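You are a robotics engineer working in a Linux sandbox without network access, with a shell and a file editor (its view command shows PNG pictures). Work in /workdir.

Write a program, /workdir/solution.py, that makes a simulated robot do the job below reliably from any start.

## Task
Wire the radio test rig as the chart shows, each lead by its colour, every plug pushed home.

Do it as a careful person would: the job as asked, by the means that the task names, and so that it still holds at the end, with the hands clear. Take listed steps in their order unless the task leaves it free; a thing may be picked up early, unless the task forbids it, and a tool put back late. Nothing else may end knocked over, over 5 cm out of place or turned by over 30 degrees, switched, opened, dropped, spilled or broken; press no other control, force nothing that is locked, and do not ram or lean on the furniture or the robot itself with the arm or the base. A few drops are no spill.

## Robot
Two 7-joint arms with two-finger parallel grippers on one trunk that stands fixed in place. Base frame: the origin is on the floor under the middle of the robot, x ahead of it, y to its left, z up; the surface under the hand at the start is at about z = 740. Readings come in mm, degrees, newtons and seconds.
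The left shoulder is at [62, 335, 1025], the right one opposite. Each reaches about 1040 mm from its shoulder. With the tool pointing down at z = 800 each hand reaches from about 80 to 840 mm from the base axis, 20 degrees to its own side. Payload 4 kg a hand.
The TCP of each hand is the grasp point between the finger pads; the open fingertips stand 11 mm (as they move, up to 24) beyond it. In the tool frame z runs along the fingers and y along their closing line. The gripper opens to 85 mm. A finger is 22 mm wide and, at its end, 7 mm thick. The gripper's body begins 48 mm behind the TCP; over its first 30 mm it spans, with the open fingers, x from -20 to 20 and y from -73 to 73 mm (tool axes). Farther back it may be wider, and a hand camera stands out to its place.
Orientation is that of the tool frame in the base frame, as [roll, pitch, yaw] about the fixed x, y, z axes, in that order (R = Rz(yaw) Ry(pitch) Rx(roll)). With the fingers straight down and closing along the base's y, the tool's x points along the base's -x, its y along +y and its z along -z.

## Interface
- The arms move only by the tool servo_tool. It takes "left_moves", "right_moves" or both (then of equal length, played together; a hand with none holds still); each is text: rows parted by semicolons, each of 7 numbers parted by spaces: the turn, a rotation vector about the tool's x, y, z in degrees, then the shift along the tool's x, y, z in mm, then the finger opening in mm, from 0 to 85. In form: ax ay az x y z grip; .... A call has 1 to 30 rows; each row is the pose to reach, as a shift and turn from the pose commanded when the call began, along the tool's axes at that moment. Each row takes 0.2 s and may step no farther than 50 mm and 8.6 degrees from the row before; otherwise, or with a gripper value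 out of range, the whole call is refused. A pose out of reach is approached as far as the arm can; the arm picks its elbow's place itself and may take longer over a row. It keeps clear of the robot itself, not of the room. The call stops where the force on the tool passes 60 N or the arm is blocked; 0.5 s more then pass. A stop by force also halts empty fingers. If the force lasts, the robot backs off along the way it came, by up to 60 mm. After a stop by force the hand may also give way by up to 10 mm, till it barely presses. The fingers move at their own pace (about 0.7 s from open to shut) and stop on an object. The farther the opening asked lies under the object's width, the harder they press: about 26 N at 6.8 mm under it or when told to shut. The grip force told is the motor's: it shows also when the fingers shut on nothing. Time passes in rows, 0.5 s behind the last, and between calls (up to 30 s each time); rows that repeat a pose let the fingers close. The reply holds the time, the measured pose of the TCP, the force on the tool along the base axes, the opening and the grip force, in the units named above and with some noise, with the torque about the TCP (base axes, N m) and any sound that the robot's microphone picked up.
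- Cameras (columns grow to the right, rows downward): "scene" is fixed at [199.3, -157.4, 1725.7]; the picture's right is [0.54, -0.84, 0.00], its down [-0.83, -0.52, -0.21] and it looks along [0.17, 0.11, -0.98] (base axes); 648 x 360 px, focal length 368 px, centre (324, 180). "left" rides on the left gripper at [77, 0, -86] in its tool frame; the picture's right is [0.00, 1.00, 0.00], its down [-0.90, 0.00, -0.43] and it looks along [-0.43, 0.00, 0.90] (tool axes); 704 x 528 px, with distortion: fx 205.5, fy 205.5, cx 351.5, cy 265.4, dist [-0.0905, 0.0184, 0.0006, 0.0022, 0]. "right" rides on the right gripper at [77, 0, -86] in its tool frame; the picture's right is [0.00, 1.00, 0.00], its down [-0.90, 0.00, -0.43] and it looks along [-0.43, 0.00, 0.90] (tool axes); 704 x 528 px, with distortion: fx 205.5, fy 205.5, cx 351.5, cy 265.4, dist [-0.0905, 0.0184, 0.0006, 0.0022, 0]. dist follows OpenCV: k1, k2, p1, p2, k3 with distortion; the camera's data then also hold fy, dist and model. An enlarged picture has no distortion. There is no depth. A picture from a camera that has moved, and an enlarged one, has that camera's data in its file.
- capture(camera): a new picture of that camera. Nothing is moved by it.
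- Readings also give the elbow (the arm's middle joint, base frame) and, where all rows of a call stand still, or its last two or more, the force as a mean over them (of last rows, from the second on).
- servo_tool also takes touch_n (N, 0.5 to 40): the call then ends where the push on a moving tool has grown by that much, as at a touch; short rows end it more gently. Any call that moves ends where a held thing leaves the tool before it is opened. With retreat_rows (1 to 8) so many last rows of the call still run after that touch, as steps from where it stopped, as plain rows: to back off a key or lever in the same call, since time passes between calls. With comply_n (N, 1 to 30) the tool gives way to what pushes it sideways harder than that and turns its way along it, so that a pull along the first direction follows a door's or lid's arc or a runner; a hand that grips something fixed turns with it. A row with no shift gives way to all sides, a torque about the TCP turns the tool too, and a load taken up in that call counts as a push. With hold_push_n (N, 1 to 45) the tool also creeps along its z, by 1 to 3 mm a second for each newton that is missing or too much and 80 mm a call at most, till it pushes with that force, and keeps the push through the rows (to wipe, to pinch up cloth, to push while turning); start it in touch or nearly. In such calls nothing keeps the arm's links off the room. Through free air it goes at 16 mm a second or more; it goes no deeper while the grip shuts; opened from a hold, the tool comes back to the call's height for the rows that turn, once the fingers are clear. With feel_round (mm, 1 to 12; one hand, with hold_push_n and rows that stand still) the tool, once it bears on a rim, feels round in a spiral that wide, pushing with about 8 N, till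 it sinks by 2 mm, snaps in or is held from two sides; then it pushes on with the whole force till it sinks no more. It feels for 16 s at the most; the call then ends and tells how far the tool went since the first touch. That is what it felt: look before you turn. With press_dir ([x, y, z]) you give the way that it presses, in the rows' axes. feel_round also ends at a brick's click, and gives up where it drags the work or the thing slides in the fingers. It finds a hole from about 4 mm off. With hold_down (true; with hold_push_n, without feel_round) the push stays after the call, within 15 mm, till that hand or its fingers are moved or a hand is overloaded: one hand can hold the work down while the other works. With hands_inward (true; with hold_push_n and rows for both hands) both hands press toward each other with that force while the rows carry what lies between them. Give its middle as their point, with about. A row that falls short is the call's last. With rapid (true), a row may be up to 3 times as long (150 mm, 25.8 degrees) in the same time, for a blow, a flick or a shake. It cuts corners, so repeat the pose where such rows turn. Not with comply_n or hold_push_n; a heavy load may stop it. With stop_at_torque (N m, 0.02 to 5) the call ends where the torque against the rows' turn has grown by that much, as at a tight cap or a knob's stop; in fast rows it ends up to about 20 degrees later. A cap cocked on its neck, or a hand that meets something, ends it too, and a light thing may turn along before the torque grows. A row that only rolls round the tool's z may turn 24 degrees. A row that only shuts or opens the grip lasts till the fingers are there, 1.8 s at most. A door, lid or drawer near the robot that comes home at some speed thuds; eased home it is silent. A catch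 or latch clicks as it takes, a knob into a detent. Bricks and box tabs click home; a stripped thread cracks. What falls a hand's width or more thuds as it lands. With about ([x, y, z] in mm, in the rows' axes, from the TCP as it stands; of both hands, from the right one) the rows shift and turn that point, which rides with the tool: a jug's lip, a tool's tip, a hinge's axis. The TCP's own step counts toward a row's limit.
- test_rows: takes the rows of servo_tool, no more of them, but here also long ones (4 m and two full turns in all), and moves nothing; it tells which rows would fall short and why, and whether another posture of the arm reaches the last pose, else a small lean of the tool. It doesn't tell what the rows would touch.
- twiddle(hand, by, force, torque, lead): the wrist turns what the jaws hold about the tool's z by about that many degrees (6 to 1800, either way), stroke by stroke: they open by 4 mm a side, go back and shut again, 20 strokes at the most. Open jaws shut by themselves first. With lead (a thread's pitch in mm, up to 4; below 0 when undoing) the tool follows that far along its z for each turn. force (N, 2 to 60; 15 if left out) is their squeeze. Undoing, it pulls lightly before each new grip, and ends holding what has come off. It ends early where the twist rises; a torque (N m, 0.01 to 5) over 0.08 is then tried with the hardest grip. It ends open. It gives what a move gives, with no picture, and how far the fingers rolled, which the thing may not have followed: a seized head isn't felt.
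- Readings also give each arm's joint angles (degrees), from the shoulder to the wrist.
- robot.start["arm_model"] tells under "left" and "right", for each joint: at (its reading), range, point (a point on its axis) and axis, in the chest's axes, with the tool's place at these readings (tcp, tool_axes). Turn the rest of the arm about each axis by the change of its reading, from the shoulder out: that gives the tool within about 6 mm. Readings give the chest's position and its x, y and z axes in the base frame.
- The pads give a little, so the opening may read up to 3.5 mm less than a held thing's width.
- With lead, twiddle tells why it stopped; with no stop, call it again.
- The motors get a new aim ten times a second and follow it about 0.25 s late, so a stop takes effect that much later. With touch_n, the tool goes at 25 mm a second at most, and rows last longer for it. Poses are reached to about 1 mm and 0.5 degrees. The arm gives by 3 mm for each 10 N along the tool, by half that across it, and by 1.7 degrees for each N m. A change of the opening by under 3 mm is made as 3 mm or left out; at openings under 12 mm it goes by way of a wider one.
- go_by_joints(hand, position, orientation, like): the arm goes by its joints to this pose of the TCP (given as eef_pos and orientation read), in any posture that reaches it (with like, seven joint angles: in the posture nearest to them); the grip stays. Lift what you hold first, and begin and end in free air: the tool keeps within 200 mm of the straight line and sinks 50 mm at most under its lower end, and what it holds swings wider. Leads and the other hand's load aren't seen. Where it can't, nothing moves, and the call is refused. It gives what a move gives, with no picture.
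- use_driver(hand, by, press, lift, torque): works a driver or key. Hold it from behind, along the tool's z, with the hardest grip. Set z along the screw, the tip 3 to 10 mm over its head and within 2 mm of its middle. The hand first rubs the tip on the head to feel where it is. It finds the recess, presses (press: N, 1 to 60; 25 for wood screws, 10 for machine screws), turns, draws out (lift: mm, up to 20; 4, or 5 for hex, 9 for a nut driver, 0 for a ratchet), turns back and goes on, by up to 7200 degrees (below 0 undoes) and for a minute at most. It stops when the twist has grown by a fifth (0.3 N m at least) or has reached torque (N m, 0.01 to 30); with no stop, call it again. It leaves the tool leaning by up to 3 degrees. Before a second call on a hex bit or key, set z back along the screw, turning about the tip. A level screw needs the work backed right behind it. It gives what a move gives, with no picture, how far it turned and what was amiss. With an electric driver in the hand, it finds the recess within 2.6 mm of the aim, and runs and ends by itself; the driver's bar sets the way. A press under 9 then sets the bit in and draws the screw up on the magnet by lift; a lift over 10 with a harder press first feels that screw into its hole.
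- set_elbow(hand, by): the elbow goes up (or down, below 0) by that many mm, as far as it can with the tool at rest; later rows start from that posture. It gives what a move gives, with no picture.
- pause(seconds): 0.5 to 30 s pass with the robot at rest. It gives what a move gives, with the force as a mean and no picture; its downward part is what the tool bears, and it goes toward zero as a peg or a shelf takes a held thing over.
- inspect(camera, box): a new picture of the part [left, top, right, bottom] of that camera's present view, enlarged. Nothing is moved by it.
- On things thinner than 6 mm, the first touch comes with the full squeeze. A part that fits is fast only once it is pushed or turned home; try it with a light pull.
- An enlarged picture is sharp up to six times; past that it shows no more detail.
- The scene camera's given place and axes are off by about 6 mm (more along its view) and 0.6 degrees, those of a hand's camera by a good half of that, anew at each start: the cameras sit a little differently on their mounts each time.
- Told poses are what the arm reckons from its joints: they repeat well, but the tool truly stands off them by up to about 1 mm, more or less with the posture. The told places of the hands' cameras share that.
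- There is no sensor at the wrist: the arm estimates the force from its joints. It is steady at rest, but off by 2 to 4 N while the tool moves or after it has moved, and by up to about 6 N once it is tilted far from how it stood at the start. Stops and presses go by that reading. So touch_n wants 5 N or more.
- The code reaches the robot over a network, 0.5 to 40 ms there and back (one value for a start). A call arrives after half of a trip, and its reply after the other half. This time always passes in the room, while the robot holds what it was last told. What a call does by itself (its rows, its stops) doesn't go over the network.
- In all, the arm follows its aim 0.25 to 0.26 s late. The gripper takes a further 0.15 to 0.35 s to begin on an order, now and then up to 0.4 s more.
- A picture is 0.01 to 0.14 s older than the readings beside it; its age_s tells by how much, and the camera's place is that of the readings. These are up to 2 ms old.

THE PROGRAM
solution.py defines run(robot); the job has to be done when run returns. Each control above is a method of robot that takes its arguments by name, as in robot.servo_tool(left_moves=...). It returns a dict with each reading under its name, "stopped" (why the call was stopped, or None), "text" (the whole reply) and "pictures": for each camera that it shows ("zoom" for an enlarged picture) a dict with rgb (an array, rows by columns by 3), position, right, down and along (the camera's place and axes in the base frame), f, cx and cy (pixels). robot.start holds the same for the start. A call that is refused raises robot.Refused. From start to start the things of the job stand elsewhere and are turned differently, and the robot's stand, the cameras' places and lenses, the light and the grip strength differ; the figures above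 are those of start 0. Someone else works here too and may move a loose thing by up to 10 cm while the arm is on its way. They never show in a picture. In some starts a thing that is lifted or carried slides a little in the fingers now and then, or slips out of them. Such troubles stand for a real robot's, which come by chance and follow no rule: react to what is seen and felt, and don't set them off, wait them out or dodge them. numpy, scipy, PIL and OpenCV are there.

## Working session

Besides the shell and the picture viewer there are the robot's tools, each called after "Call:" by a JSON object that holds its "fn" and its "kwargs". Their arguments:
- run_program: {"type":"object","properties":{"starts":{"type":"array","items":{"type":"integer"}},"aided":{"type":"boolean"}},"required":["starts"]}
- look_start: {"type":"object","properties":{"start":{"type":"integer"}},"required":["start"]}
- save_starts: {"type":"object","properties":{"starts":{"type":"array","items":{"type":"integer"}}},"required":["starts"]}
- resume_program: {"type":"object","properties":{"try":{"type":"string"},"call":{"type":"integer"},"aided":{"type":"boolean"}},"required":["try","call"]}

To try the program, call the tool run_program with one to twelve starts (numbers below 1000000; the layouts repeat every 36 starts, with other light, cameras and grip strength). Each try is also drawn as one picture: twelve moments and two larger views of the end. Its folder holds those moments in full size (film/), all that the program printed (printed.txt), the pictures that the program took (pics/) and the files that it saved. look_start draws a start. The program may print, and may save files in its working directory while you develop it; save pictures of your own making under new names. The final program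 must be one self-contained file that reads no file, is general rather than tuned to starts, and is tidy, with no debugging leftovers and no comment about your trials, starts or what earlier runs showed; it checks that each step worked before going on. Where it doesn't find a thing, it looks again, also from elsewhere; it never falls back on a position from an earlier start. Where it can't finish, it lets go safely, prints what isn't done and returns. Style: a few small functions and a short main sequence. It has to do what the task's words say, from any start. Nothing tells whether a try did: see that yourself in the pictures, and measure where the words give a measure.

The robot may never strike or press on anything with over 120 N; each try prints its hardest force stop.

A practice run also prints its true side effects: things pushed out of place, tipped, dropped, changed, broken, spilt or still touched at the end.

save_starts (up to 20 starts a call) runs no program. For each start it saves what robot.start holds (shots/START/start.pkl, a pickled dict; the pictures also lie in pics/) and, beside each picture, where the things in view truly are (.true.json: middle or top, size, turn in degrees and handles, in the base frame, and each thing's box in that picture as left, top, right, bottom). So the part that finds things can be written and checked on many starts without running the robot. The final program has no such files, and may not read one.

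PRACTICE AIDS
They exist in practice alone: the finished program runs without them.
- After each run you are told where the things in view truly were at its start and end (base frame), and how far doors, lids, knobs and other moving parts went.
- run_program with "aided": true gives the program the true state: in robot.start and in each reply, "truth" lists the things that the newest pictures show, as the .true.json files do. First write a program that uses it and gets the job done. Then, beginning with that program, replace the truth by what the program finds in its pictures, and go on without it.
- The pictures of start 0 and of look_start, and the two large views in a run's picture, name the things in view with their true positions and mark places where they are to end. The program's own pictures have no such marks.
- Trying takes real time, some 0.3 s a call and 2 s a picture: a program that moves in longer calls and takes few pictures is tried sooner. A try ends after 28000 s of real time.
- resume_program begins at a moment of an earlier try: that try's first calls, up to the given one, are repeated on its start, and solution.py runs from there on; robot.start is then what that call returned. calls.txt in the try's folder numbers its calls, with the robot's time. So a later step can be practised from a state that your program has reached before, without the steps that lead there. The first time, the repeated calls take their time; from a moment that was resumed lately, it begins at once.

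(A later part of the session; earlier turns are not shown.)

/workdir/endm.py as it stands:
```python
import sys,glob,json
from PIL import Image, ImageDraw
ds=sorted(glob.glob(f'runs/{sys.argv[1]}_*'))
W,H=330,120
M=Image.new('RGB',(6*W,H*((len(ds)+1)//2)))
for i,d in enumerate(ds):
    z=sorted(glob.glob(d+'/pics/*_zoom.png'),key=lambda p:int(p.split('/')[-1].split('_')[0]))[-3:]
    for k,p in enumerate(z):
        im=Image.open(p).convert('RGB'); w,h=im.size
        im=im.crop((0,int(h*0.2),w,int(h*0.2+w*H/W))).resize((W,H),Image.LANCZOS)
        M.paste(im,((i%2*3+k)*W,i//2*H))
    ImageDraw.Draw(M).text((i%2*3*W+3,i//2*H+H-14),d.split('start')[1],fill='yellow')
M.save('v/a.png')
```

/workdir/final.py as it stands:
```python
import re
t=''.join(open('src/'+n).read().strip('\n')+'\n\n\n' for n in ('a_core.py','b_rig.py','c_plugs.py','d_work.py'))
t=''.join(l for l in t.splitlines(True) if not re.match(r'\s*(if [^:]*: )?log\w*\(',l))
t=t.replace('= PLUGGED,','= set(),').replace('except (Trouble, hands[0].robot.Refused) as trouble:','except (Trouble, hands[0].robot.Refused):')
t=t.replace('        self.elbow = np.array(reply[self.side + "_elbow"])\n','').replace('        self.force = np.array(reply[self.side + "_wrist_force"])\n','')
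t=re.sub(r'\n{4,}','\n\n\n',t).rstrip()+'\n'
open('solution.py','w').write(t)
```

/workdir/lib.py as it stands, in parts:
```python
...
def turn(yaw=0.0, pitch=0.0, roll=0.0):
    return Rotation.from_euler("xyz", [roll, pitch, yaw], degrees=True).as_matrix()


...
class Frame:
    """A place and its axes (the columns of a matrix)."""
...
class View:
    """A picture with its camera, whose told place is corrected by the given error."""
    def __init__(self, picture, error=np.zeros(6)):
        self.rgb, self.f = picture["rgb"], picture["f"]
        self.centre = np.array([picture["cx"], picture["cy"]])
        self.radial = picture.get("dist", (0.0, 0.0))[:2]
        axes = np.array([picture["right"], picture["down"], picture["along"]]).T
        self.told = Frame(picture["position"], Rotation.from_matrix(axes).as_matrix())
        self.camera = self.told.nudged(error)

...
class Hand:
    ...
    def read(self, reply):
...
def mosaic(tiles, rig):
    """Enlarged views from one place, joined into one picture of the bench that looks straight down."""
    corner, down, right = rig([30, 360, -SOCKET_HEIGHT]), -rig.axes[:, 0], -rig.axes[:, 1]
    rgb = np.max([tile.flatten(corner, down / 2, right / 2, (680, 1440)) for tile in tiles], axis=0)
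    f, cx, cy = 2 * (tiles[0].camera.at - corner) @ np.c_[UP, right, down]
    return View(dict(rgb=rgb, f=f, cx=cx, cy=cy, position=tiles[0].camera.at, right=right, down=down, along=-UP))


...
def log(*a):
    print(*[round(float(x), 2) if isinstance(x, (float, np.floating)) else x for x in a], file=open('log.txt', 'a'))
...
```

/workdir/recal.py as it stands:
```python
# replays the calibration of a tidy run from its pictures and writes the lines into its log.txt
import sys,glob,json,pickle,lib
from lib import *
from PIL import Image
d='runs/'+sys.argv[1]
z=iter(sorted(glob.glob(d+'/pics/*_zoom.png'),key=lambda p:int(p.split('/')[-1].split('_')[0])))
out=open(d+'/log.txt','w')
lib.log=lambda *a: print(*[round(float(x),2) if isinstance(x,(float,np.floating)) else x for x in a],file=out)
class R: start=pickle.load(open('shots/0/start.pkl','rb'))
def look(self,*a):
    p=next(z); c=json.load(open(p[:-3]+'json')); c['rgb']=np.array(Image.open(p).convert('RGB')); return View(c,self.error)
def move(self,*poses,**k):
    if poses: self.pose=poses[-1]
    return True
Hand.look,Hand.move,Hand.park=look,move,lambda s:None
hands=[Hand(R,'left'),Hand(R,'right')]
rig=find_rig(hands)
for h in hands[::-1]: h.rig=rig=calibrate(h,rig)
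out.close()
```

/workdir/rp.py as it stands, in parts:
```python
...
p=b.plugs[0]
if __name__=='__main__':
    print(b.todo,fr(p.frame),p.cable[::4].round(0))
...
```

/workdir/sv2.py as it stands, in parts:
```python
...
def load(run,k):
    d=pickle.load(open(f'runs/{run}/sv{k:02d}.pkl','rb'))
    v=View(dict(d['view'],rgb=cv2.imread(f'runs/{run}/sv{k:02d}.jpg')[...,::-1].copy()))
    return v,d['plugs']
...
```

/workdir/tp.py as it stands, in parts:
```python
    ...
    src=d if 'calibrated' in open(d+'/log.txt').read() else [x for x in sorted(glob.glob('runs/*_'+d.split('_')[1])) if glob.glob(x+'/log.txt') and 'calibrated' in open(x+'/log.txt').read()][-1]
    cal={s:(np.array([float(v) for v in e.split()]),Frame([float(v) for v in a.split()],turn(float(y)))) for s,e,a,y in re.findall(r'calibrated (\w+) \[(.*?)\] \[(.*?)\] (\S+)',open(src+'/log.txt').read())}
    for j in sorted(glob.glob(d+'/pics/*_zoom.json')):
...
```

Call:
{"fn": "resume_program", "kwargs": {"try": "038_start50796", "call": 497}}

```text
start 50796: the program ran to its end; ended at 806 s after 140 calls; force stops 0; side effects: none; picture: runs/039_start50796/film.png
truly, at the start (base frame, mm): yellow lead middle [389.0, -154.0, 742.0]; yellow plug middle [479.0, -112.0, 744.0], turned -77.0 degrees; yellow plug middle [489.0, -153.0, 744.0], turned -77.0 degrees; blue lead middle [341.0, 141.0, 742.0]; blue plug middle [440.0, 156.0, 744.0], turned -94.0 degrees; blue plug middle [438.0, 114.0, 744.0], turned -94.0 degrees; white lead middle [328.0, -333.0, 742.0]; white plug middle [424.0, -304.0, 744.0], turned -85.0 degrees; white plug middle [428.0, -346.0, 744.0], turned -85.0 degrees; green lead middle [331.0, -77.0, 742.0]; green plug middle [425.0, -51.0, 744.0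], turned -80.0 degrees; green plug middle [432.0, -92.0, 744.0], turned -80.0 degrees; red lead middle [261.0, -80.0, 742.0]; red plug middle [360.0, -64.0, 744.0], turned -93.0 degrees; red plug middle [358.0, -106.0, 744.0], turned -93.0 degrees; orange lead middle [319.0, -182.0, 743.0]
truly, at the end (base frame, mm): yellow lead middle [424.0, 20.0, 753.0]; yellow plug middle [508.0, -32.0, 767.0], turned -90.0 degrees; yellow plug middle [508.0, 75.0, 767.0], turned -90.0 degrees; blue lead middle [436.0, 36.0, 759.0]; blue plug middle [508.0, -59.0, 767.0], turned -90.0 degrees; blue plug middle [508.0, 130.0, 767.0], turned -90.0 degrees; white lead middle [427.0, -154.0, 754.0]; white plug middle [508.0, -220.0, 767.0], turned -90.0 degrees; white plug middle [508.0, -86.0, 767.0], turned -90.0 degrees; green lead middle [433.0, -40.0, 757.0]; green plug middle [508.0, -113.0, 767.0], turned -90.0 degrees; green plug middle [508.0, 20.0, 767.0], turned -90.0 degrees; red lead middle [424.0, -231.0, 754.0]; red plug middle [508.0, -140.0, 767.0], turned -90.0 degrees; red plug middle [508.0, -330.0, 767.0], turned -90.0 degrees; orange lead middle [416.0, -230.0, 751.0]
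All twelve plugs are home.
```

```bash
cd /workdir && grep -v -E "seen|order" runs/039_start50796/log.txt | cut -c1-170
```

```text
survey 1
TROUBLE no hand reaches there
survey 2
DRAG red 0 [-239. -188.] [-189. -148.]
  pull right -20 11 [-211. -110. -236.  -90.] [-116, -68] time_s: 672.1
  shut 0.3 [ 0.4  -0.1  -0.18]
survey 3
TROUBLE no hand reaches there
survey 4
DRAG red 0 [-229. -174.] [-189. -134.]
  pull right 10 5 [-233. -127. -233. -113.] [-100, -40] time_s: 694.2
  shut 1.6 [ 0.16 -0.08  0.16]
survey 5
PLAN red BATTERY right -4 time_s: 715.7
  close 1.0 free 0.58 [ 0.8 -0.2 -0.6] [ 7.5  0.4 -0.3] flat 0.51 [0.5 0.1 0. ] [0.  0.  0.1] edge 0.41
  grip 12.4 [-0.4  0.7  1.2] [-0.03  0.3   0.69]
  held 0.47 [-0.4 -0.5 -0.1] [0.  0.8 0. ] w 12.4
  carried [-0.5 -1.1  1.6] arch 70
  held 0.46 [-0.1  0.   0.1] [ 0.  -0.6 -0. ] w 12.4
  socket 0.93 [ 0.   -0.1  -0.03] [ 0.  -1.4  0.2]
  push False True [ 1.    0.16 -0.49] [ 0.7 -1.2 -3.5]
survey 6
  final {'AILERON': (0.43, 0), 'ELEVATOR': (0.61, 0), 'RUDDER': (0.47, 0)}
  final {'1': (0.32, -1), '2': (0.38, 0), '3': (0.51, 1), '4': (0.47, 0), '5': (-0.52, 4), '6': (-2.01, 0)}
  final {'THROTTLE': (0.58, 0), 'GEAR': (0.54, 1), 'BATTERY': (0.35, 0)}
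PRESS 5 right 8 [-0.3 -0.2  0. ] [0.  0.  2.8]
  grip 11.9 [-0.9 -0.8  1.3] [0.06 0.35 0.36]
   mv right 758.6 [ 477. -141.  790.] short 1 F [ 0. -0.  0.] w 11.9  ['heard: pop'] [ 68.  55.  67. 112. 114. -52.  32.]
  held 0.51 [-0.6 -0.8 -0.2] [ 0.   0.7 -0. ] w 11.9
  socket 0.91 [0.   0.21 0.02] [ 0.5 -0.5  0.4]
  push False True [ 0.34 -0.09  0.23] [-0.9 -0.9  0. ]
survey 7
  final {'AILERON': (0.41, 0), 'ELEVATOR': (0.45, 1), 'RUDDER': (0.4, 0)}
  final {'1': (0.44, -1), '2': (0.5, 0), '3': (0.58, 0), '4': (0.53, 0), '5': (0.54, 0), '6': (-1.99, 0)}
  final {'THROTTLE': (0.23, 1), 'GEAR': (0.39, 1), 'BATTERY': (0.31, 0)}
PRESS 6 right 8 [-1.4 -0.   0. ] [0.  0.  0.6]
  grip 11.9 [-1.6  1.5  0.2] [-0.31  0.45 -0.04]
   mv right 783.7 [ 477. -168.  790.] short 0 F [-0.  1.  1.] w 11.9  ['heard: pop'] [ 65.  55.  68. 115. 112. -53.  38.]
  held 0.53 [-0.6 -0.7  0.1] [ 0.  -0.8 -0. ] w 11.9
  socket 0.92 [ 0.   -0.04  0.01] [-0.3  1.   0.7]
  push False True [ 0.28 -0.04  0.24] [-1.4  0.6  1.2]
survey 8
  final {'AILERON': (0.32, 0), 'ELEVATOR': (0.34, 1), 'RUDDER': (0.32, 0)}
  final {'1': (0.05, -1), '2': (0.06, 0), '3': (0.16, 1), '4': (0.1, 0), '5': (0.16, 0), '6': (0.09, 0)}
  final {'THROTTLE': (0.55, 0), 'GEAR': (0.52, 1), 'BATTERY': (0.39, 0)}
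   reposture right [ 71.  29. 103. 103. 152. -85.  36.]
```

```bash
cd /workdir && python3 final.py && python3 -c "import solution" && cp solution.py tidy_v9.py && diff tidy_v8.py tidy_v9.py | head -60; python3 - <<'E'
from PIL import Image
a,b=Image.open('v/e37.png'),Image.open('v/e38.png'); M=Image.new('RGB',(a.width,a.height*2)); M.paste(a,(0,0)); M.paste(b,(0,a.height)); M.resize((1650,1200),Image.LANCZOS).save('v/a.png')
print([54000+36*i+l for i,l in enumerate((0,26,11,31,21,24,18,13,14,8,10,28))])
E
```

```text
240,243c240,243
< def choose_hand(hands, leans, route):
<     """A hand and a lean with which all the poses of route(hand, lean) are in reach; that hand takes over."""
<     for lean, hand in [(lean, hand) for lean in leans for hand in hands]:
<         poses = route(hand, lean)
---
> def choose_hand(hands, ways, route):
>     """A hand and the first of the ways with all the poses of route(hand, way) in reach; that hand takes over."""
>     for way, hand in [(way, hand) for way in ways for hand in hands]:
>         poses = route(hand, way)
245c245
<             return hand, lean
---
>             return hand, way
708c708
< LEANS = (8, 14, 2, 20, -4, 26, -10)     # of the fingers on a plug, the best first
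---
> LEANS = (8, 14, 2, 20, -4, 26, -10, 11, 5, 17, -1, 23)      # of the fingers on a plug, the best first
737,744c737,741
<     """Pinch a cable and pull it along the bench, by the cheapest of the strokes (cost, start, end)."""
<     if not strokes:
<         raise Trouble(f"the {colour} cable can't be pulled")
<     _, *spots = min(strokes, key=lambda stroke: stroke[0])
<     if spots[0].axes[0, 0] + spots[1].axes[0, 0] < 0:
<         spots = [spot @ Frame([0, 0, 0], turn(180)) for spot in spots]
< 
<     def route(_, lean):
---
>     """Pinch a cable and pull it along the bench, by the cheapest of the strokes (cost, start, end) that is in reach."""
>     def route(_, way):
>         lean, *spots = way
>         if spots[0].axes[0, 0] + spots[1].axes[0, 0] < 0:
>             spots = [spot @ Frame([0, 0, 0], turn(180)) for spot in spots]
747,748c744,746
<     hand, lean = choose_hand(hands, (0, -10, 10, -20), route)
<     above, start, end, _ = route(hand, lean)
---
>     strokes = sorted(strokes, key=lambda stroke: stroke[0])
>     hand, way = choose_hand(hands, [(lean, *spots) for _, *spots in strokes for lean in (0, -10, 10, -20, 20)], route)
>     above, start, end, _ = route(hand, way)
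[54000, 54062, 54083, 54139, 54165, 54204, 54234, 54265, 54302, 54332, 54370, 54424]
```

View /workdir/v/a.png

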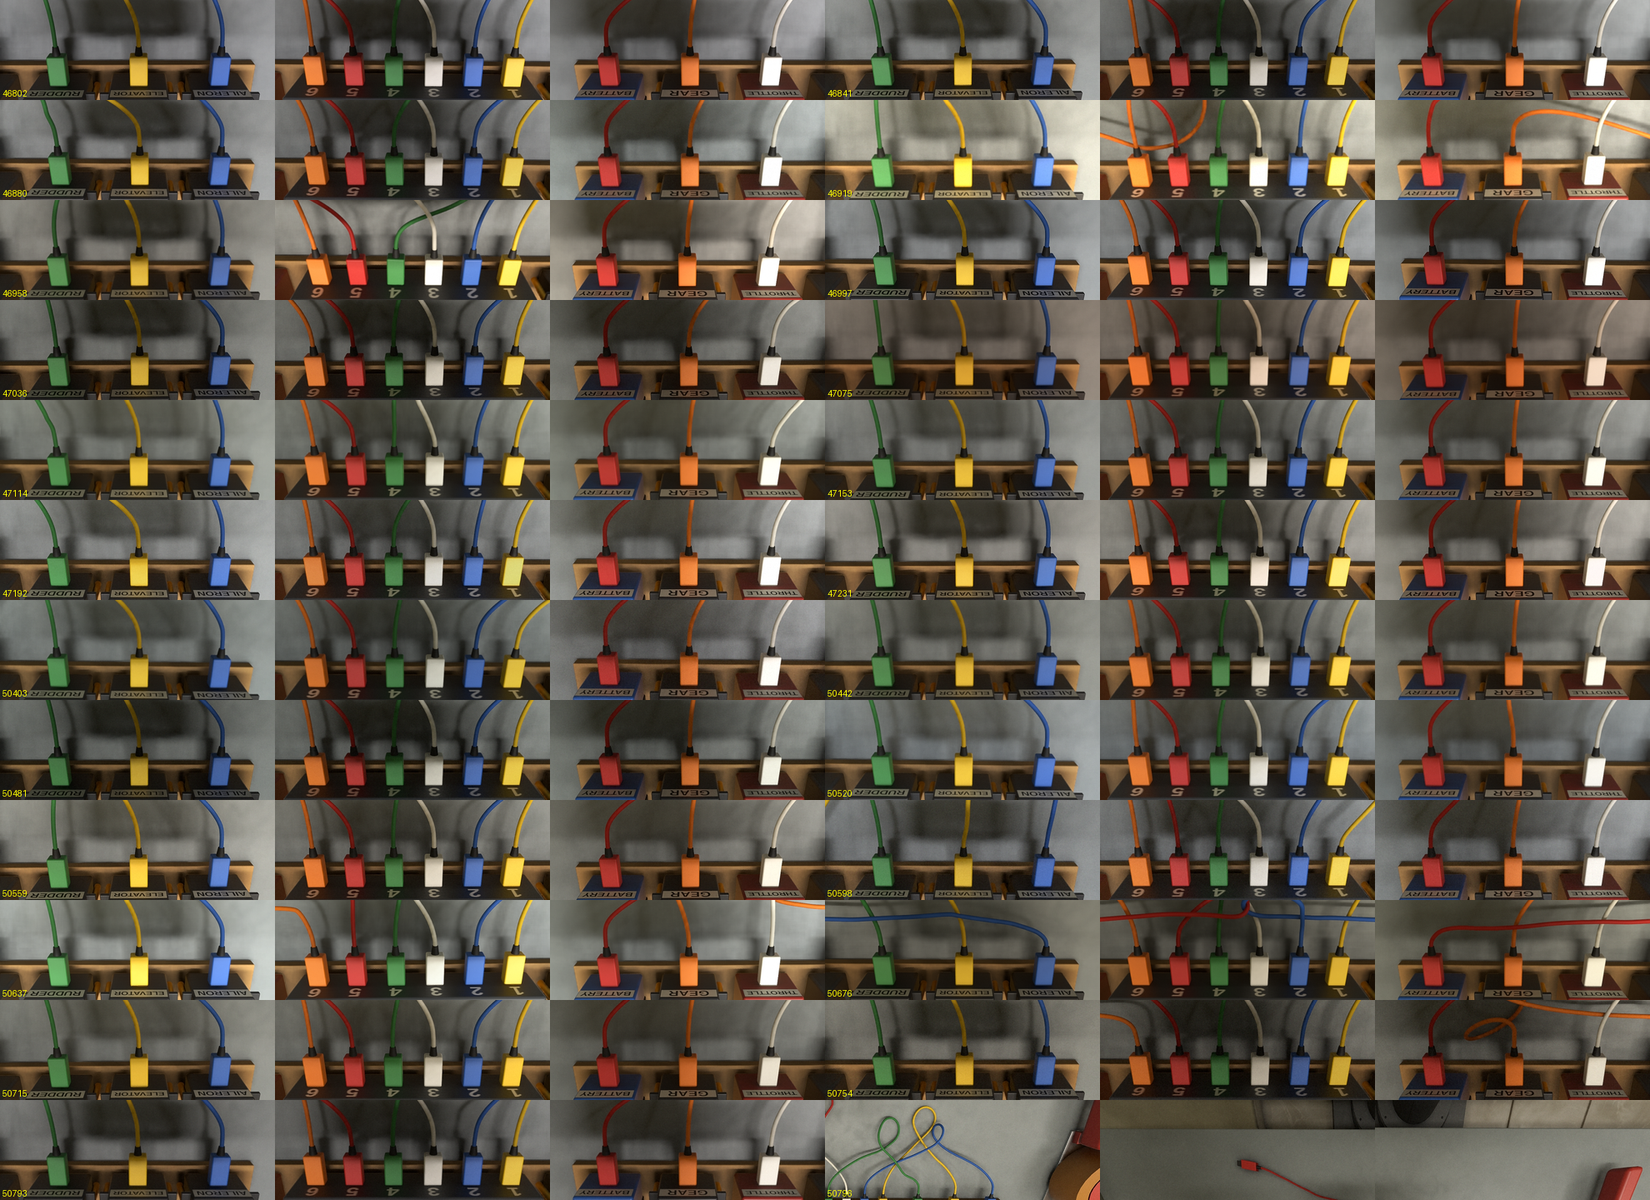

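Call:
{"fn": "run_program", "kwargs": {"starts": [54000,54062,54083,54139,54165,54204,54234,54265,54302,54332,54370,54424]}}

```text
start 54000: the program ran to its end; ended at 782 s after 575 calls; force stops 0; side effects: none; picture: runs/040_start54000/film.png
truly, at the start (base frame, mm): yellow lead middle [389.0, -154.0, 742.0]; yellow plug middle [479.0, -112.0, 744.0], turned -77.0 degrees; yellow plug middle [489.0, -153.0, 744.0], turned -77.0 degrees; blue lead middle [341.0, 141.0, 742.0]; blue plug middle [440.0, 156.0, 744.0], turned -94.0 degrees; blue plug middle [438.0, 114.0, 744.0], turned -94.0 degrees; white lead middle [328.0, -333.0, 742.0]; white plug middle [424.0, -304.0, 744.0], turned -85.0 degrees; white plug middle [428.0, -346.0, 744.0], turned -85.0 degrees; green lead middle [331.0, -77.0, 742.0]; green plug middle [425.0, -51.0, 744.0], turned -80.0 degrees; green plug middle [432.0, -93.0, 744.0], turned -80.0 degrees; red lead middle [261.0, -80.0, 742.0]; red plug middle [360.0, -64.0, 744.0], turned -93.0 degrees; red plug middle [358.0, -106.0, 744.0], turned -93.0 degrees; orange lead middle [319.0, -182.0, 743.0]
truly, at the end (base frame, mm): yellow lead middle [427.0, 26.0, 756.0]; yellow plug middle [508.0, -33.0, 767.0], turned -90.0 degrees; yellow plug middle [508.0, 75.0, 767.0], turned -90.0 degrees; blue lead middle [423.0, 36.0, 753.0]; blue plug middle [508.0, 130.0, 767.0], turned -90.0 degrees; blue plug middle [508.0, -59.0, 767.0], turned -90.0 degrees; white lead middle [427.0, -153.0, 754.0]; white plug middle [508.0, -220.0, 767.0], turned -90.0 degrees; white plug middle [508.0, -86.0, 767.0], turned -90.0 degrees; green lead middle [417.0, -37.0, 751.0]; green plug middle [508.0, 20.0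, 767.0], turned -90.0 degrees; green plug middle [508.0, -114.0, 767.0], turned -90.0 degrees; red lead middle [437.0, -235.0, 759.0]; red plug middle [508.0, -330.0, 767.0], turned -90.0 degrees; red plug middle [508.0, -141.0, 767.0], turned -90.0 degrees; orange lead middle [414.0, -219.0, 752.0]
All twelve plugs are home.

start 54062: the program ran to its end; ended at 760 s after 583 calls; force stops 0; side effects: none; picture: runs/040_start54062/film.png
truly, at the start (base frame, mm): yellow lead middle [380.0, -80.0, 742.0]; yellow plug middle [480.0, -74.0, 744.0], turned -98.0 degrees; yellow plug middle [473.0, -115.0, 744.0], turned -98.0 degrees; blue lead middle [372.0, 154.0, 742.0]; blue plug middle [466.0, 192.0, 744.0], turned -79.0 degrees; blue plug middle [471.0, 151.0, 744.0], turned -80.0 degrees; white lead middle [379.0, -248.0, 742.0]; white plug middle [479.0, -244.0, 744.0], turned -99.0 degrees; white plug middle [472.0, -285.0, 744.0], turned -99.0 degrees; green lead middle [353.0, 55.0, 742.0]; green plug middle [445.0, 13.0, 744.0], turned -126.0 degrees; green plug middle [419.0, -21.0, 744.0], turned -127.0 degrees; red lead middle [320.0, 94.0, 743.0]; red plug middle [416.0, 94.0, 744.0], turned -103.0 degrees; red plug middle [415.0, 53.0, 745.0], turned -106.0 degrees; orange lead middle [332.0, -192.0, 742.0]
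truly, at the end (base frame, mm): yellow lead middle [424.0, 70.0, 752.0]; yellow plug middle [508.0, 17.0, 767.0], turned -90.0 degrees; yellow plug middle [508.0, 125.0, 767.0], turned -90.0 degrees; blue lead middle [423.0, 85.0, 754.0]; blue plug middle [508.0, 180.0, 767.0], turned -90.0 degrees; blue plug middle [508.0, -10.0, 767.0], turned -90.0 degrees; white lead middle [427.0, -104.0, 754.0]; white plug middle [508.0, -170.0, 767.0], turned -90.0 degrees; white plug middle [508.0, -36.0, 767.0], turned -90.0 degrees; green lead middle [426.0, 13.0, 757.0]; green plug middle [508.0, -64.0, 767.0], turned -90.0 degrees; green plug middle [508.0, 70.0, 767.0], turned -90.0 degrees; red lead middle [437.0, -185.0, 760.0]; red plug middle [508.0, -280.0, 767.0], turned -90.0 degrees; red plug middle [508.0, -90.0, 767.0], turned -90.0 degrees; orange lead middle [414.0, -172.0, 752.0]
All twelve plugs are home.

start 54083: the program ran to its end; ended at 767 s after 565 calls; force stops 0; side effects: none; picture: runs/040_start54083/film.png
truly, at the start (base frame, mm): yellow lead middle [254.0, -99.0, 742.0]; yellow plug middle [349.0, -66.0, 744.0], turned -83.0 degrees; yellow plug middle [354.0, -108.0, 745.0], turned -83.0 degrees; blue lead middle [241.0, 139.0, 742.0]; blue plug middle [338.0, 163.0, 744.0], turned -88.0 degrees; blue plug middle [339.0, 121.0, 744.0], turned -88.0 degrees; white lead middle [234.0, -226.0, 742.0]; white plug middle [334.0, -226.0, 744.0], turned -102.0 degrees; white plug middle [326.0, -267.0, 744.0], turned -102.0 degrees; green lead middle [329.0, 12.0, 742.0]; green plug middle [429.0, 20.0, 744.0], turned -97.0 degrees; green plug middle [424.0, -22.0, 744.0], turned -97.0 degrees; red lead middle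 [309.0, 117.0, 742.0]; red plug middle [409.0, 111.0, 744.0], turned -106.0 degrees; red plug middle [398.0, 70.0, 744.0], turned -106.0 degrees; orange lead middle [303.0, -140.0, 742.0]
truly, at the end (base frame, mm): yellow lead middle [381.0, 92.0, 756.0]; yellow plug middle [458.0, 18.0, 767.0], turned -90.0 degrees; yellow plug middle [458.0, 125.0, 767.0], turned -90.0 degrees; blue lead middle [374.0, 84.0, 753.0]; blue plug middle [458.0, 180.0, 767.0], turned -90.0 degrees; blue plug middle [458.0, -9.0, 767.0], turned -90.0 degrees; white lead middle [380.0, -107.0, 756.0]; white plug middle [458.0, -170.0, 767.0], turned -90.0 degrees; white plug middle [458.0, -36.0, 767.0], turned -90.0 degrees; green lead middle [366.0, 4.0, 751.0]; green plug middle [458.0, 70.0, 767.0], turned -90.0 degrees; green plug middle [458.0, -63.0, 767.0], turned -91.0 degrees; red lead middle [393.0, -183.0, 757.0]; red plug middle [458.0, -280.0, 767.0], turned -90.0 degrees; red plug middle [458.0, -90.0, 767.0], turned -90.0 degrees; orange lead middle [365.0, -166.0, 753.0]
All twelve plugs are home.

start 54139: the program ran to its end; ended at 730 s after 527 calls; force stops 0; side effects: none; picture: runs/040_start54139/film.png
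truly, at the start (base frame, mm): yellow lead middle [257.0, -71.0, 742.0]; yellow plug middle [357.0, -73.0, 744.0], turned -103.0 degrees; yellow plug middle [348.0, -114.0, 744.0], turned -103.0 degrees; blue lead middle [335.0, 187.0, 742.0]; blue plug middle [435.0, 192.0, 744.0], turned -99.0 degrees; blue plug middle [429.0, 151.0, 744.0], turned -99.0 degrees; white lead middle [340.0, -211.0, 743.0]; white plug middle [431.0, -252.0, 744.0], turned -126.0 degrees; white plug middle [407.0, -286.0, 744.0], turned -126.0 degrees; green lead middle [322.0, -25.0, 742.0]; green plug middle [405.0, 17.0, 744.0], turned -61.0 degrees; green plug middle [425.0, -20.0, 744.0], turned -61.0 degrees; red lead middle [267.0, 151.0, 742.0]; red plug middle [359.0, 111.0, 744.0], turned -126.0 degrees; red plug middle [334.0, 77.0, 744.0], turned -126.0 degrees; orange lead middle [335.0, -222.0, 743.0]
truly, at the end (base frame, mm): yellow lead middle [373.0, 70.0, 754.0]; yellow plug middle [458.0, 18.0, 767.0], turned -90.0 degrees; yellow plug middle [458.0, 125.0, 767.0], turned -90.0 degrees; blue lead middle [373.0, 86.0, 755.0]; blue plug middle [458.0, 180.0, 767.0], turned -90.0 degrees; blue plug middle [458.0, -10.0, 767.0], turned -90.0 degrees; white lead middle [376.0, -98.0, 756.0]; white plug middle [458.0, -170.0, 767.0], turned -90.0 degrees; white plug middle [458.0, -36.0, 767.0], turned -90.0 degrees; green lead middle [367.0, 13.0, 752.0]; green plug middle [458.0, 70.0, 767.0], turned -90.0 degrees; green plug middle [458.0, -64.0, 767.0], turned -90.0 degrees; red lead middle [388.0, -185.0, 758.0]; red plug middle [458.0, -280.0, 767.0], turned -90.0 degrees; red plug middle [458.0, -90.0, 767.0], turned -90.0 degrees; orange lead middle [365.0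, -183.0, 752.0]
All twelve plugs are home.

start 54165: the program ran to its end; ended at 489 s after 364 calls; force stops 0; side effects: none; picture: runs/040_start54165/film.png
truly, at the start (base frame, mm): yellow lead middle [385.0, -82.0, 742.0]; yellow plug middle [486.0, -77.0, 744.0], turned -103.0 degrees; yellow plug middle [477.0, -118.0, 744.0], turned -103.0 degrees; blue lead middle [382.0, 182.0, 742.0]; blue plug middle [477.0, 215.0, 744.0], turned -83.0 degrees; blue plug middle [482.0, 174.0, 744.0], turned -83.0 degrees; white lead middle [242.0, -167.0, 741.0]; white plug middle [337.0, -136.0, 744.0], turned -84.0 degrees; white plug middle [341.0, -177.0, 745.0], turned -84.0 degrees; green lead middle [392.0, -21.0, 742.0]; green plug middle [489.0, 4.0, 744.0], turned -88.0 degrees; green plug middle [490.0, -38.0, 744.0], turned -88.0 degrees; red lead middle [321.0, 112.0, 742.0]; red plug middle [415.0, 77.0, 744.0], turned -123.0 degrees; red plug middle [392.0, 41.0, 744.0], turned -123.0 degrees; orange lead middle [333.0, -159.0, 742.0]
truly, at the end (base frame, mm): yellow lead middle [423.0, 70.0, 756.0]; yellow plug middle [508.0, 17.0, 767.0], turned -90.0 degrees; yellow plug middle [508.0, 125.0, 767.0], turned -90.0 degrees; blue lead middle [439.0, 85.0, 755.0]; blue plug middle [508.0, -10.0, 767.0], turned -90.0 degrees; blue plug middle [508.0, 180.0, 767.0], turned -90.0 degrees; white lead middle [416.0, -99.0, 755.0]; white plug middle [508.0, -37.0, 767.0], turned -90.0 degrees; white plug middle [508.0, -170.0, 767.0], turned -90.0 degrees; green lead middle [416.0, 3.0, 752.0]; green plug middle [508.0, 70.0, 767.0], turned -90.0 degrees; green plug middle [508.0, -63.0, 767.0], turned -90.0 degrees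; red lead middle [437.0, -185.0, 758.0]; red plug middle [508.0, -280.0, 767.0], turned -90.0 degrees; red plug middle [508.0, -90.0, 767.0], turned -90.0 degrees; orange lead middle [441.0, -205.0, 754.0]
All twelve plugs are home.

start 54204: the program ran to its end; ended at 645 s after 467 calls; force stops 0; side effects: none; picture: runs/040_start54204/film.png
truly, at the start (base frame, mm): yellow lead middle [475.0, -136.0, 742.0]; yellow plug middle [554.0, -76.0, 744.0], turned -65.0 degrees; yellow plug middle [572.0, -114.0, 744.0], turned -65.0 degrees; blue lead middle [424.0, 141.0, 742.0]; blue plug middle [490.0, 199.0, 744.0], turned -73.0 degrees; blue plug middle [532.0, 166.0, 744.0], turned -65.0 degrees; white lead middle [415.0, -292.0, 742.0]; white plug middle [511.0, -263.0, 744.0], turned -85.0 degrees; white plug middle [515.0, -305.0, 744.0], turned -85.0 degrees; green lead middle [469.0, 36.0, 742.0]; green plug middle [570.0, 20.0, 744.0], turned -118.0 degrees; green plug middle [550.0, -18.0, 744.0], turned -118.0 degrees; red lead middle [434.0, 101.0, 743.0]; red plug middle [532.0, 85.0, 744.0], turned -110.0 degrees; red plug middle [519.0, 47.0, 744.0], turned -111.0 degrees; orange lead middle [363.0, -58.0, 742.0]
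truly, at the end (base frame, mm): yellow lead middle [524.0, 71.0, 754.0]; yellow plug middle [608.0, 17.0, 767.0], turned -90.0 degrees; yellow plug middle [608.0, 125.0, 767.0], turned -90.0 degrees; blue lead middle [566.0, 48.0, 770.0]; blue plug middle [608.0, -9.0, 767.0], turned -90.0 degrees; blue plug middle [608.0, 180.0, 767.0], turned -90.0 degrees; white lead middle [526.0, -101.0, 755.0]; white plug middle [608.0, -170.0, 767.0], turned -90.0 degrees; white plug middle [608.0, -36.0, 767.0], turned -90.0 degrees; green lead middle [517.0, -4.0, 752.0]; green plug middle [608.0, 70.0, 767.0], turned -90.0 degrees; green plug middle [608.0, -64.0, 767.0], turned -90.0 degrees; red lead middle [565.0, -148.0, 774.0]; red plug middle [608.0, -280.0, 767.0], turned -90.0 degrees; red plug middle [608.0, -90.0, 767.0], turned -90.0 degrees; orange lead middle [525.0, -172.0, 753.0]
All twelve plugs are home.

start 54234: the program ran to its end; ended at 905 s after 588 calls; force stops 0; side effects: yellow lead b is still touched; picture: runs/040_start54234/film.png
truly, at the start (base frame, mm): yellow lead middle [290.0, -96.0, 742.0]; yellow plug middle [383.0, -85.0, 744.0], turned -85.0 degrees; yellow plug middle [387.0, -127.0, 744.0], turned -85.0 degrees; blue lead middle [303.0, 172.0, 743.0]; blue plug middle [402.0, 194.0, 744.0], turned -89.0 degrees; blue plug middle [400.0, 153.0, 744.0], turned -91.0 degrees; white lead middle [248.0, -272.0, 742.0]; white plug middle [347.0, -256.0, 744.0], turned -92.0 degrees; white plug middle [345.0, -297.0, 744.0], turned -92.0 degrees; green lead middle [331.0, -13.0, 742.0]; green plug middle [431.0, -1.0, 744.0], turned -95.0 degrees; green plug middle [427.0, -43.0, 744.0], turned -95.0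 degrees; red lead middle [273.0, 121.0, 742.0]; red plug middle [369.0, 113.0, 744.0], turned -107.0 degrees; red plug middle [365.0, 74.0, 744.0], turned -107.0 degrees; orange lead middle [244.0, -152.0, 742.0]
truly, at the end (base frame, mm): yellow lead middle [309.0, 58.0, 752.0]; yellow plug middle [458.0, 18.0, 767.0], turned -90.0 degrees; yellow plug middle [169.0, 47.0, 718.0], turned 167.0 degrees; blue lead middle [374.0, 89.0, 754.0]; blue plug middle [458.0, 180.0, 767.0], turned -90.0 degrees; blue plug middle [458.0, -9.0, 767.0], turned -90.0 degrees; white lead middle [377.0, -103.0, 756.0]; white plug middle [458.0, -170.0, 767.0], turned -90.0 degrees; white plug middle [458.0, -36.0, 767.0], turned -90.0 degrees; green lead middle [366.0, 3.0, 751.0]; green plug middle [458.0, 70.0, 767.0], turned -90.0 degrees; green plug middle [458.0, -63.0, 767.0], turned -90.0 degrees; red lead middle [378.0, -166.0, 756.0]; red plug middle [458.0, -279.0, 767.0], turned -94.0 degrees; red plug middle [458.0, -90.0, 767.0], turned -90.0 degrees; orange lead middle [364.0, -171.0, 752.0]
Not plugged in: ELEVATOR

start 54265: the program ran to its end; ended at 757 s after 581 calls; force stops 0; side effects: none; picture: runs/040_start54265/film.png
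truly, at the start (base frame, mm): yellow lead middle [380.0, -70.0, 742.0]; yellow plug middle [479.0, -81.0, 744.0], turned -108.0 degrees; yellow plug middle [466.0, -121.0, 744.0], turned -108.0 degrees; blue lead middle [343.0, 134.0, 742.0]; blue plug middle [426.0, 192.0, 744.0], turned -66.0 degrees; blue plug middle [439.0, 154.0, 744.0], turned -68.0 degrees; white lead middle [260.0, -222.0, 742.0]; white plug middle [352.0, -182.0, 744.0], turned -79.0 degrees; white plug middle [360.0, -224.0, 744.0], turned -79.0 degrees; green lead middle [393.0, 5.0, 742.0]; green plug middle [492.0, 18.0, 744.0], turned -94.0 degrees; green plug middle [489.0, -23.0, 744.0], turned -94.0 degrees; red lead middle [308.0, 61.0, 742.0]; red plug middle [402.0, 90.0, 744.0], turned -76.0 degrees; red plug middle [405.0, 76.0, 744.0], turned -75.0 degrees; orange lead middle [350.0, -163.0, 743.0]
truly, at the end (base frame, mm): yellow lead middle [423.0, 70.0, 754.0]; yellow plug middle [508.0, 18.0, 767.0], turned -90.0 degrees; yellow plug middle [508.0, 125.0, 767.0], turned -90.0 degrees; blue lead middle [436.0, 86.0, 759.0]; blue plug middle [508.0, -9.0, 767.0], turned -90.0 degrees; blue plug middle [508.0, 180.0, 767.0], turned -90.0 degrees; white lead middle [427.0, -103.0, 755.0]; white plug middle [508.0, -170.0, 767.0], turned -90.0 degrees; white plug middle [508.0, -36.0, 767.0], turned -90.0 degrees; green lead middle [416.0, 3.0, 751.0]; green plug middle [508.0, 70.0, 767.0], turned -90.0 degrees; green plug middle [508.0, -63.0, 767.0], turned -90.0 degrees; red lead middle [437.0, -185.0, 758.0]; red plug middle [508.0, -280.0, 767.0], turned -90.0 degrees; red plug middle [508.0, -90.0, 767.0], turned -90.0 degrees; orange lead middle [415.0, -162.0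, 753.0]
All twelve plugs are home.

start 54302: the program ran to its end; ended at 499 s after 356 calls; force stops 0; side effects: none; picture: runs/040_start54302/film.png
truly, at the start (base frame, mm): yellow lead middle [518.0, -59.0, 742.0]; yellow plug middle [616.0, -77.0, 744.0], turned -112.0 degrees; yellow plug middle [601.0, -116.0, 744.0], turned -112.0 degrees; blue lead middle [463.0, 182.0, 742.0]; blue plug middle [562.0, 169.0, 744.0], turned -110.0 degrees; blue plug middle [548.0, 130.0, 744.0], turned -110.0 degrees; white lead middle [580.0, -270.0, 742.0]; white plug middle [679.0, -283.0, 744.0], turned -109.0 degrees; white plug middle [665.0, -322.0, 744.0], turned -109.0 degrees; green lead middle [587.0, -55.0, 743.0]; green plug middle [666.0, -43.0, 744.0], turned -63.0 degrees; green plug middle [685.0, -80.0, 744.0], turned -63.0 degrees; red lead middle [490.0, 71.0, 742.0]; red plug middle [590.0, 86.0, 744.0], turned -94.0 degrees; red plug middle [587.0, 44.0, 744.0], turned -94.0 degrees; orange lead middle [593.0, -195.0, 742.0]
truly, at the end (base frame, mm): yellow lead middle [623.0, 70.0, 755.0]; yellow plug middle [708.0, 18.0, 767.0], turned -91.0 degrees; yellow plug middle [708.0, 125.0, 767.0], turned -90.0 degrees; blue lead middle [623.0, 86.0, 753.0]; blue plug middle [708.0, 180.0, 767.0], turned -90.0 degrees; blue plug middle [708.0, -10.0, 767.0], turned -90.0 degrees; white lead middle [627.0, -104.0, 754.0]; white plug middle [708.0, -170.0, 767.0], turned -90.0 degrees; white plug middle [708.0, -36.0, 767.0], turned -90.0 degrees; green lead middle [628.0, 29.0, 751.0]; green plug middle [708.0, 70.0, 767.0], turned -90.0 degrees; green plug middle [708.0, -63.0, 767.0], turned -90.0 degrees; red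 lead middle [637.0, -185.0, 759.0]; red plug middle [708.0, -280.0, 767.0], turned -90.0 degrees; red plug middle [708.0, -90.0, 767.0], turned -90.0 degrees; orange lead middle [614.0, -170.0, 752.0]
All twelve plugs are home.

start 54332: the program ran to its end; ended at 570 s after 415 calls; force stops 0; side effects: none; picture: runs/040_start54332/film.png
truly, at the start (base frame, mm): yellow lead middle [406.0, -76.0, 743.0]; yellow plug middle [506.0, -77.0, 744.0], turned -102.0 degrees; yellow plug middle [497.0, -118.0, 744.0], turned -102.0 degrees; blue lead middle [447.0, 136.0, 742.0]; blue plug middle [527.0, 197.0, 744.0], turned -65.0 degrees; blue plug middle [544.0, 158.0, 744.0], turned -65.0 degrees; white lead middle [403.0, -292.0, 742.0]; white plug middle [480.0, -228.0, 744.0], turned -62.0 degrees; white plug middle [500.0, -265.0, 744.0], turned -62.0 degrees; green lead middle [403.0, -4.0, 742.0]; green plug middle [503.0, -3.0, 745.0], turned -101.0 degrees; green plug middle [495.0, -43.0, 744.0], turned -102.0 degrees; red lead middle [487.0, 0.0, 742.0]; red plug middle [587.0, 8.0, 744.0], turned -98.0 degrees; red plug middle [582.0, -34.0, 744.0], turned -98.0 degrees; orange lead middle [475.0, -71.0, 742.0]
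truly, at the end (base frame, mm): yellow lead middle [532.0, 86.0, 755.0]; yellow plug middle [608.0, 18.0, 767.0], turned -90.0 degrees; yellow plug middle [608.0, 125.0, 767.0], turned -90.0 degrees; blue lead middle [537.0, 85.0, 757.0]; blue plug middle [608.0, -9.0, 767.0], turned -90.0 degrees; blue plug middle [608.0, 180.0, 767.0], turned -90.0 degrees; white lead middle [527.0, -103.0, 755.0]; white plug middle [608.0, -170.0, 767.0], turned -90.0 degrees; white plug middle [608.0, -36.0, 767.0], turned -90.0 degrees; green lead middle [531.0, 6.0, 756.0]; green plug middle [608.0, 70.0, 767.0], turned 90.0 degrees; green plug middle [608.0, -63.0, 767.0], turned 90.0 degrees; red lead middle [534.0, -183.0, 760.0]; red plug middle [608.0, -280.0, 767.0], turned -90.0 degrees; red plug middle [608.0, -90.0, 767.0], turned -90.0 degrees; orange lead middle [522.0, -174.0, 752.0]
All twelve plugs are home.

start 54370: the program ran to its end; ended at 571 s after 408 calls; force stops 0; side effects: none; picture: runs/040_start54370/film.png
truly, at the start (base frame, mm): yellow lead middle [518.0, -75.0, 742.0]; yellow plug middle [618.0, -80.0, 744.0], turned -105.0 degrees; yellow plug middle [607.0, -121.0, 744.0], turned -105.0 degrees; blue lead middle [536.0, 182.0, 742.0]; blue plug middle [635.0, 193.0, 744.0], turned -96.0 degrees; blue plug middle [631.0, 152.0, 744.0], turned -96.0 degrees; white lead middle [512.0, -339.0, 742.0]; white plug middle [577.0, -263.0, 744.0], turned -53.0 degrees; white plug middle [603.0, -297.0, 744.0], turned -53.0 degrees; green lead middle [590.0, -35.0, 742.0]; green plug middle [680.0, -5.0, 744.0], turned -71.0 degrees; green plug middle [693.0, -44.0, 744.0], turned -71.0 degrees; red lead middle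 [585.0, 157.0, 742.0]; red plug middle [686.0, 160.0, 744.0], turned -102.0 degrees; red plug middle [677.0, 119.0, 744.0], turned -102.0 degrees; orange lead middle [555.0, -149.0, 742.0]
truly, at the end (base frame, mm): yellow lead middle [624.0, 70.0, 754.0]; yellow plug middle [708.0, 18.0, 767.0], turned -90.0 degrees; yellow plug middle [708.0, 125.0, 767.0], turned -90.0 degrees; blue lead middle [623.0, 85.0, 755.0]; blue plug middle [708.0, 180.0, 767.0], turned -90.0 degrees; blue plug middle [708.0, -9.0, 767.0], turned -90.0 degrees; white lead middle [627.0, -103.0, 756.0]; white plug middle [708.0, -170.0, 767.0], turned -90.0 degrees; white plug middle [708.0, -36.0, 767.0], turned -90.0 degrees; green lead middle [617.0, 12.0, 751.0]; green plug middle [708.0, 70.0, 767.0], turned -90.0 degrees; green plug middle [708.0, -63.0, 767.0], turned -90.0 degrees; red lead middle [645.0, -210.0, 756.0]; red plug middle [707.0, -280.0, 767.0], turned -90.0 degrees; red plug middle [708.0, -90.0, 767.0], turned -90.0 degrees; orange lead middle [615.0, -172.0, 751.0]
All twelve plugs are home.

start 54424: the program ran to its end; ended at 800 s after 592 calls; force stops 0; side effects: none; picture: runs/040_start54424/film.png
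truly, at the start (base frame, mm): yellow lead middle [301.0, -171.0, 742.0]; yellow plug middle [400.0, -157.0, 744.0], turned -94.0 degrees; yellow plug middle [397.0, -199.0, 744.0], turned -94.0 degrees; blue lead middle [309.0, 99.0, 742.0]; blue plug middle [408.0, 112.0, 744.0], turned -95.0 degrees; blue plug middle [405.0, 70.0, 744.0], turned -95.0 degrees; white lead middle [337.0, -410.0, 742.0]; white plug middle [433.0, -384.0, 744.0], turned -87.0 degrees; white plug middle [436.0, -425.0, 744.0], turned -87.0 degrees; green lead middle [275.0, -111.0, 743.0]; green plug middle [371.0, -81.0, 744.0], turned -85.0 degrees; green plug middle [374.0, -123.0, 744.0], turned -84.0 degrees; red lead middle [331.0, -86.0, 742.0]; red plug middle [426.0, -53.0, 744.0], turned -83.0 degrees; red plug middle [431.0, -95.0, 744.0], turned -83.0 degrees; orange lead middle [321.0, -283.0, 742.0]
truly, at the end (base frame, mm): yellow lead middle [372.0, -28.0, 752.0]; yellow plug middle [458.0, -82.0, 767.0], turned -90.0 degrees; yellow plug middle [458.0, 25.0, 767.0], turned -90.0 degrees; blue lead middle [386.0, -15.0, 752.0]; blue plug middle [458.0, -109.0, 767.0], turned -90.0 degrees; blue plug middle [458.0, 80.0, 767.0], turned -90.0 degrees; white lead middle [378.0, -204.0, 754.0]; white plug middle [458.0, -270.0, 767.0], turned -90.0 degrees; white plug middle [458.0, -136.0, 767.0], turned -90.0 degrees; green lead middle [411.0, -116.0, 762.0]; green plug middle [458.0, -30.0, 767.0], turned -89.0 degrees; green plug middle [458.0, -163.0, 767.0], turned 90.0 degrees; red lead middle [407.0, -245.0, 767.0]; red plug middle [458.0, -380.0, 767.0], turned -91.0 degrees; red plug middle [458.0, -190.0, 767.0], turned -90.0 degrees; orange lead middle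 [364.0, -270.0, 752.0]
All twelve plugs are home.
```

```bash
cd /workdir && python3 endm.py 040 && cmp solution.py tidy_v9.py && echo same
```

```text
same
```

```bash
cd /workdir && python3 recal.py 040_start54234 && grep calibrated runs/040_start54234/log.txt && cat > svs.py <<'E'
# rebuilds the survey mosaics of a tidy run from its pictures
import sys,glob,json,re,pickle,lib
from lib import *
from PIL import Image, ImageDraw
d='runs/'+sys.argv[1]
cal={s:(np.array([float(v) for v in e.split()]),Frame([float(v) for v in a.split()],turn(float(y)))) for s,e,a,y in re.findall(r'calibrated (\w+) \[(.*?)\] \[(.*?)\] (\S+)',open(d+'/log.txt').read())}
z=sorted(glob.glob(d+'/pics/*_zoom.png'),key=lambda p:int(p.split('/')[-1].split('_')[0]))
calls=[l.split() for l in open(d+'/calls.txt') if 'inspect' in l]
J=[json.load(open(p[:-3]+'json')) for p in z]
S=[];i=0
while i<len(z)-3:
    if all(np.linalg.norm(np.subtract(J[i+k]['position'],J[i]['position']))<2 for k in range(4)): S.append(i); i+=4
    else: i+=1
def mos(i,side='left'):
    return mosaic([View(dict(J[i+k],rgb=np.array(Image.open(z[i+k]).convert('RGB'))),cal[side][0]) for k in range(4)],cal[side][1])
if __name__=='__main__':
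    print(len(S),[(n,calls[i][0],round(float(calls[i][1]))) for n,i in enumerate(S)])
    ks=[int(k) for k in sys.argv[2].split(',')] if len(sys.argv)>2 else []
    M=Image.new('RGB',(4*480,(len(ks)+3)//4*227 or 1))
    for n,k in enumerate(ks):
        M.paste(Image.fromarray(mos(S[k]).rgb).resize((480,227),Image.LANCZOS),(n%4*480,n//4*227)); ImageDraw.Draw(M).text((n%4*480+3,n//4*227+3),f'#{k} call {calls[S[k]][0]}',fill='yellow')
    M.save('v/a.png')
E
python3 svs.py 040_start54234 | cut -c1-900
```

```text
calibrated right [ 4.94  0.55 -2.87  0.18 -0.17 -0.44] [464.77 -49.93 766.6 ] 0.05 rms 0.12 7
calibrated left [-1.17 -0.36  8.74  0.15  0.48  0.  ] [464.93 -49.3  767.27] 0.11 rms 0.11 7
51 [(0, '40', 73), (1, '53', 91), (2, '75', 119), (3, '98', 152), (4, '120', 182), (5, '133', 202), (6, '155', 234), (7, '170', 260), (8, '186', 286), (9, '199', 305), (10, '204', 313), (11, '209', 324), (12, '231', 356), (13, '236', 365), (14, '241', 375), (15, '263', 408), (16, '268', 416), (17, '273', 428), (18, '295', 460), (19, '300', 467), (20, '305', 477), (21, '320', 502), (22, '325', 511), (23, '330', 520), (24, '346', 549), (25, '351', 557), (26, '356', 565), (27, '371', 594), (28, '376', 600), (29, '381', 607), (30, '397', 634), (31, '402', 641), (32, '407', 648), (33, '429', 679), (34, '434', 686), (35, '439', 692), (36, '462', 728), (37, '467', 734), (38, '472', 740), (39, '495', 774), (40, '500', 779), (41, '505', 785), (42, '518', 804), (43, '523', 810), (44, '528', 817), (45, '542', 839), (46, '547', 845), (47, '552', 851), (48, '574', 887), (49, '579', 891), (50, '584', 
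```

```bash
cd /workdir && python3 svs.py 040_start54234 0,1,2,3,4,5,6,7,8,9,12,15,18,21,24,27,30,33,36,39,42,45,48,50 >/dev/null
```

```text
(no output)
```

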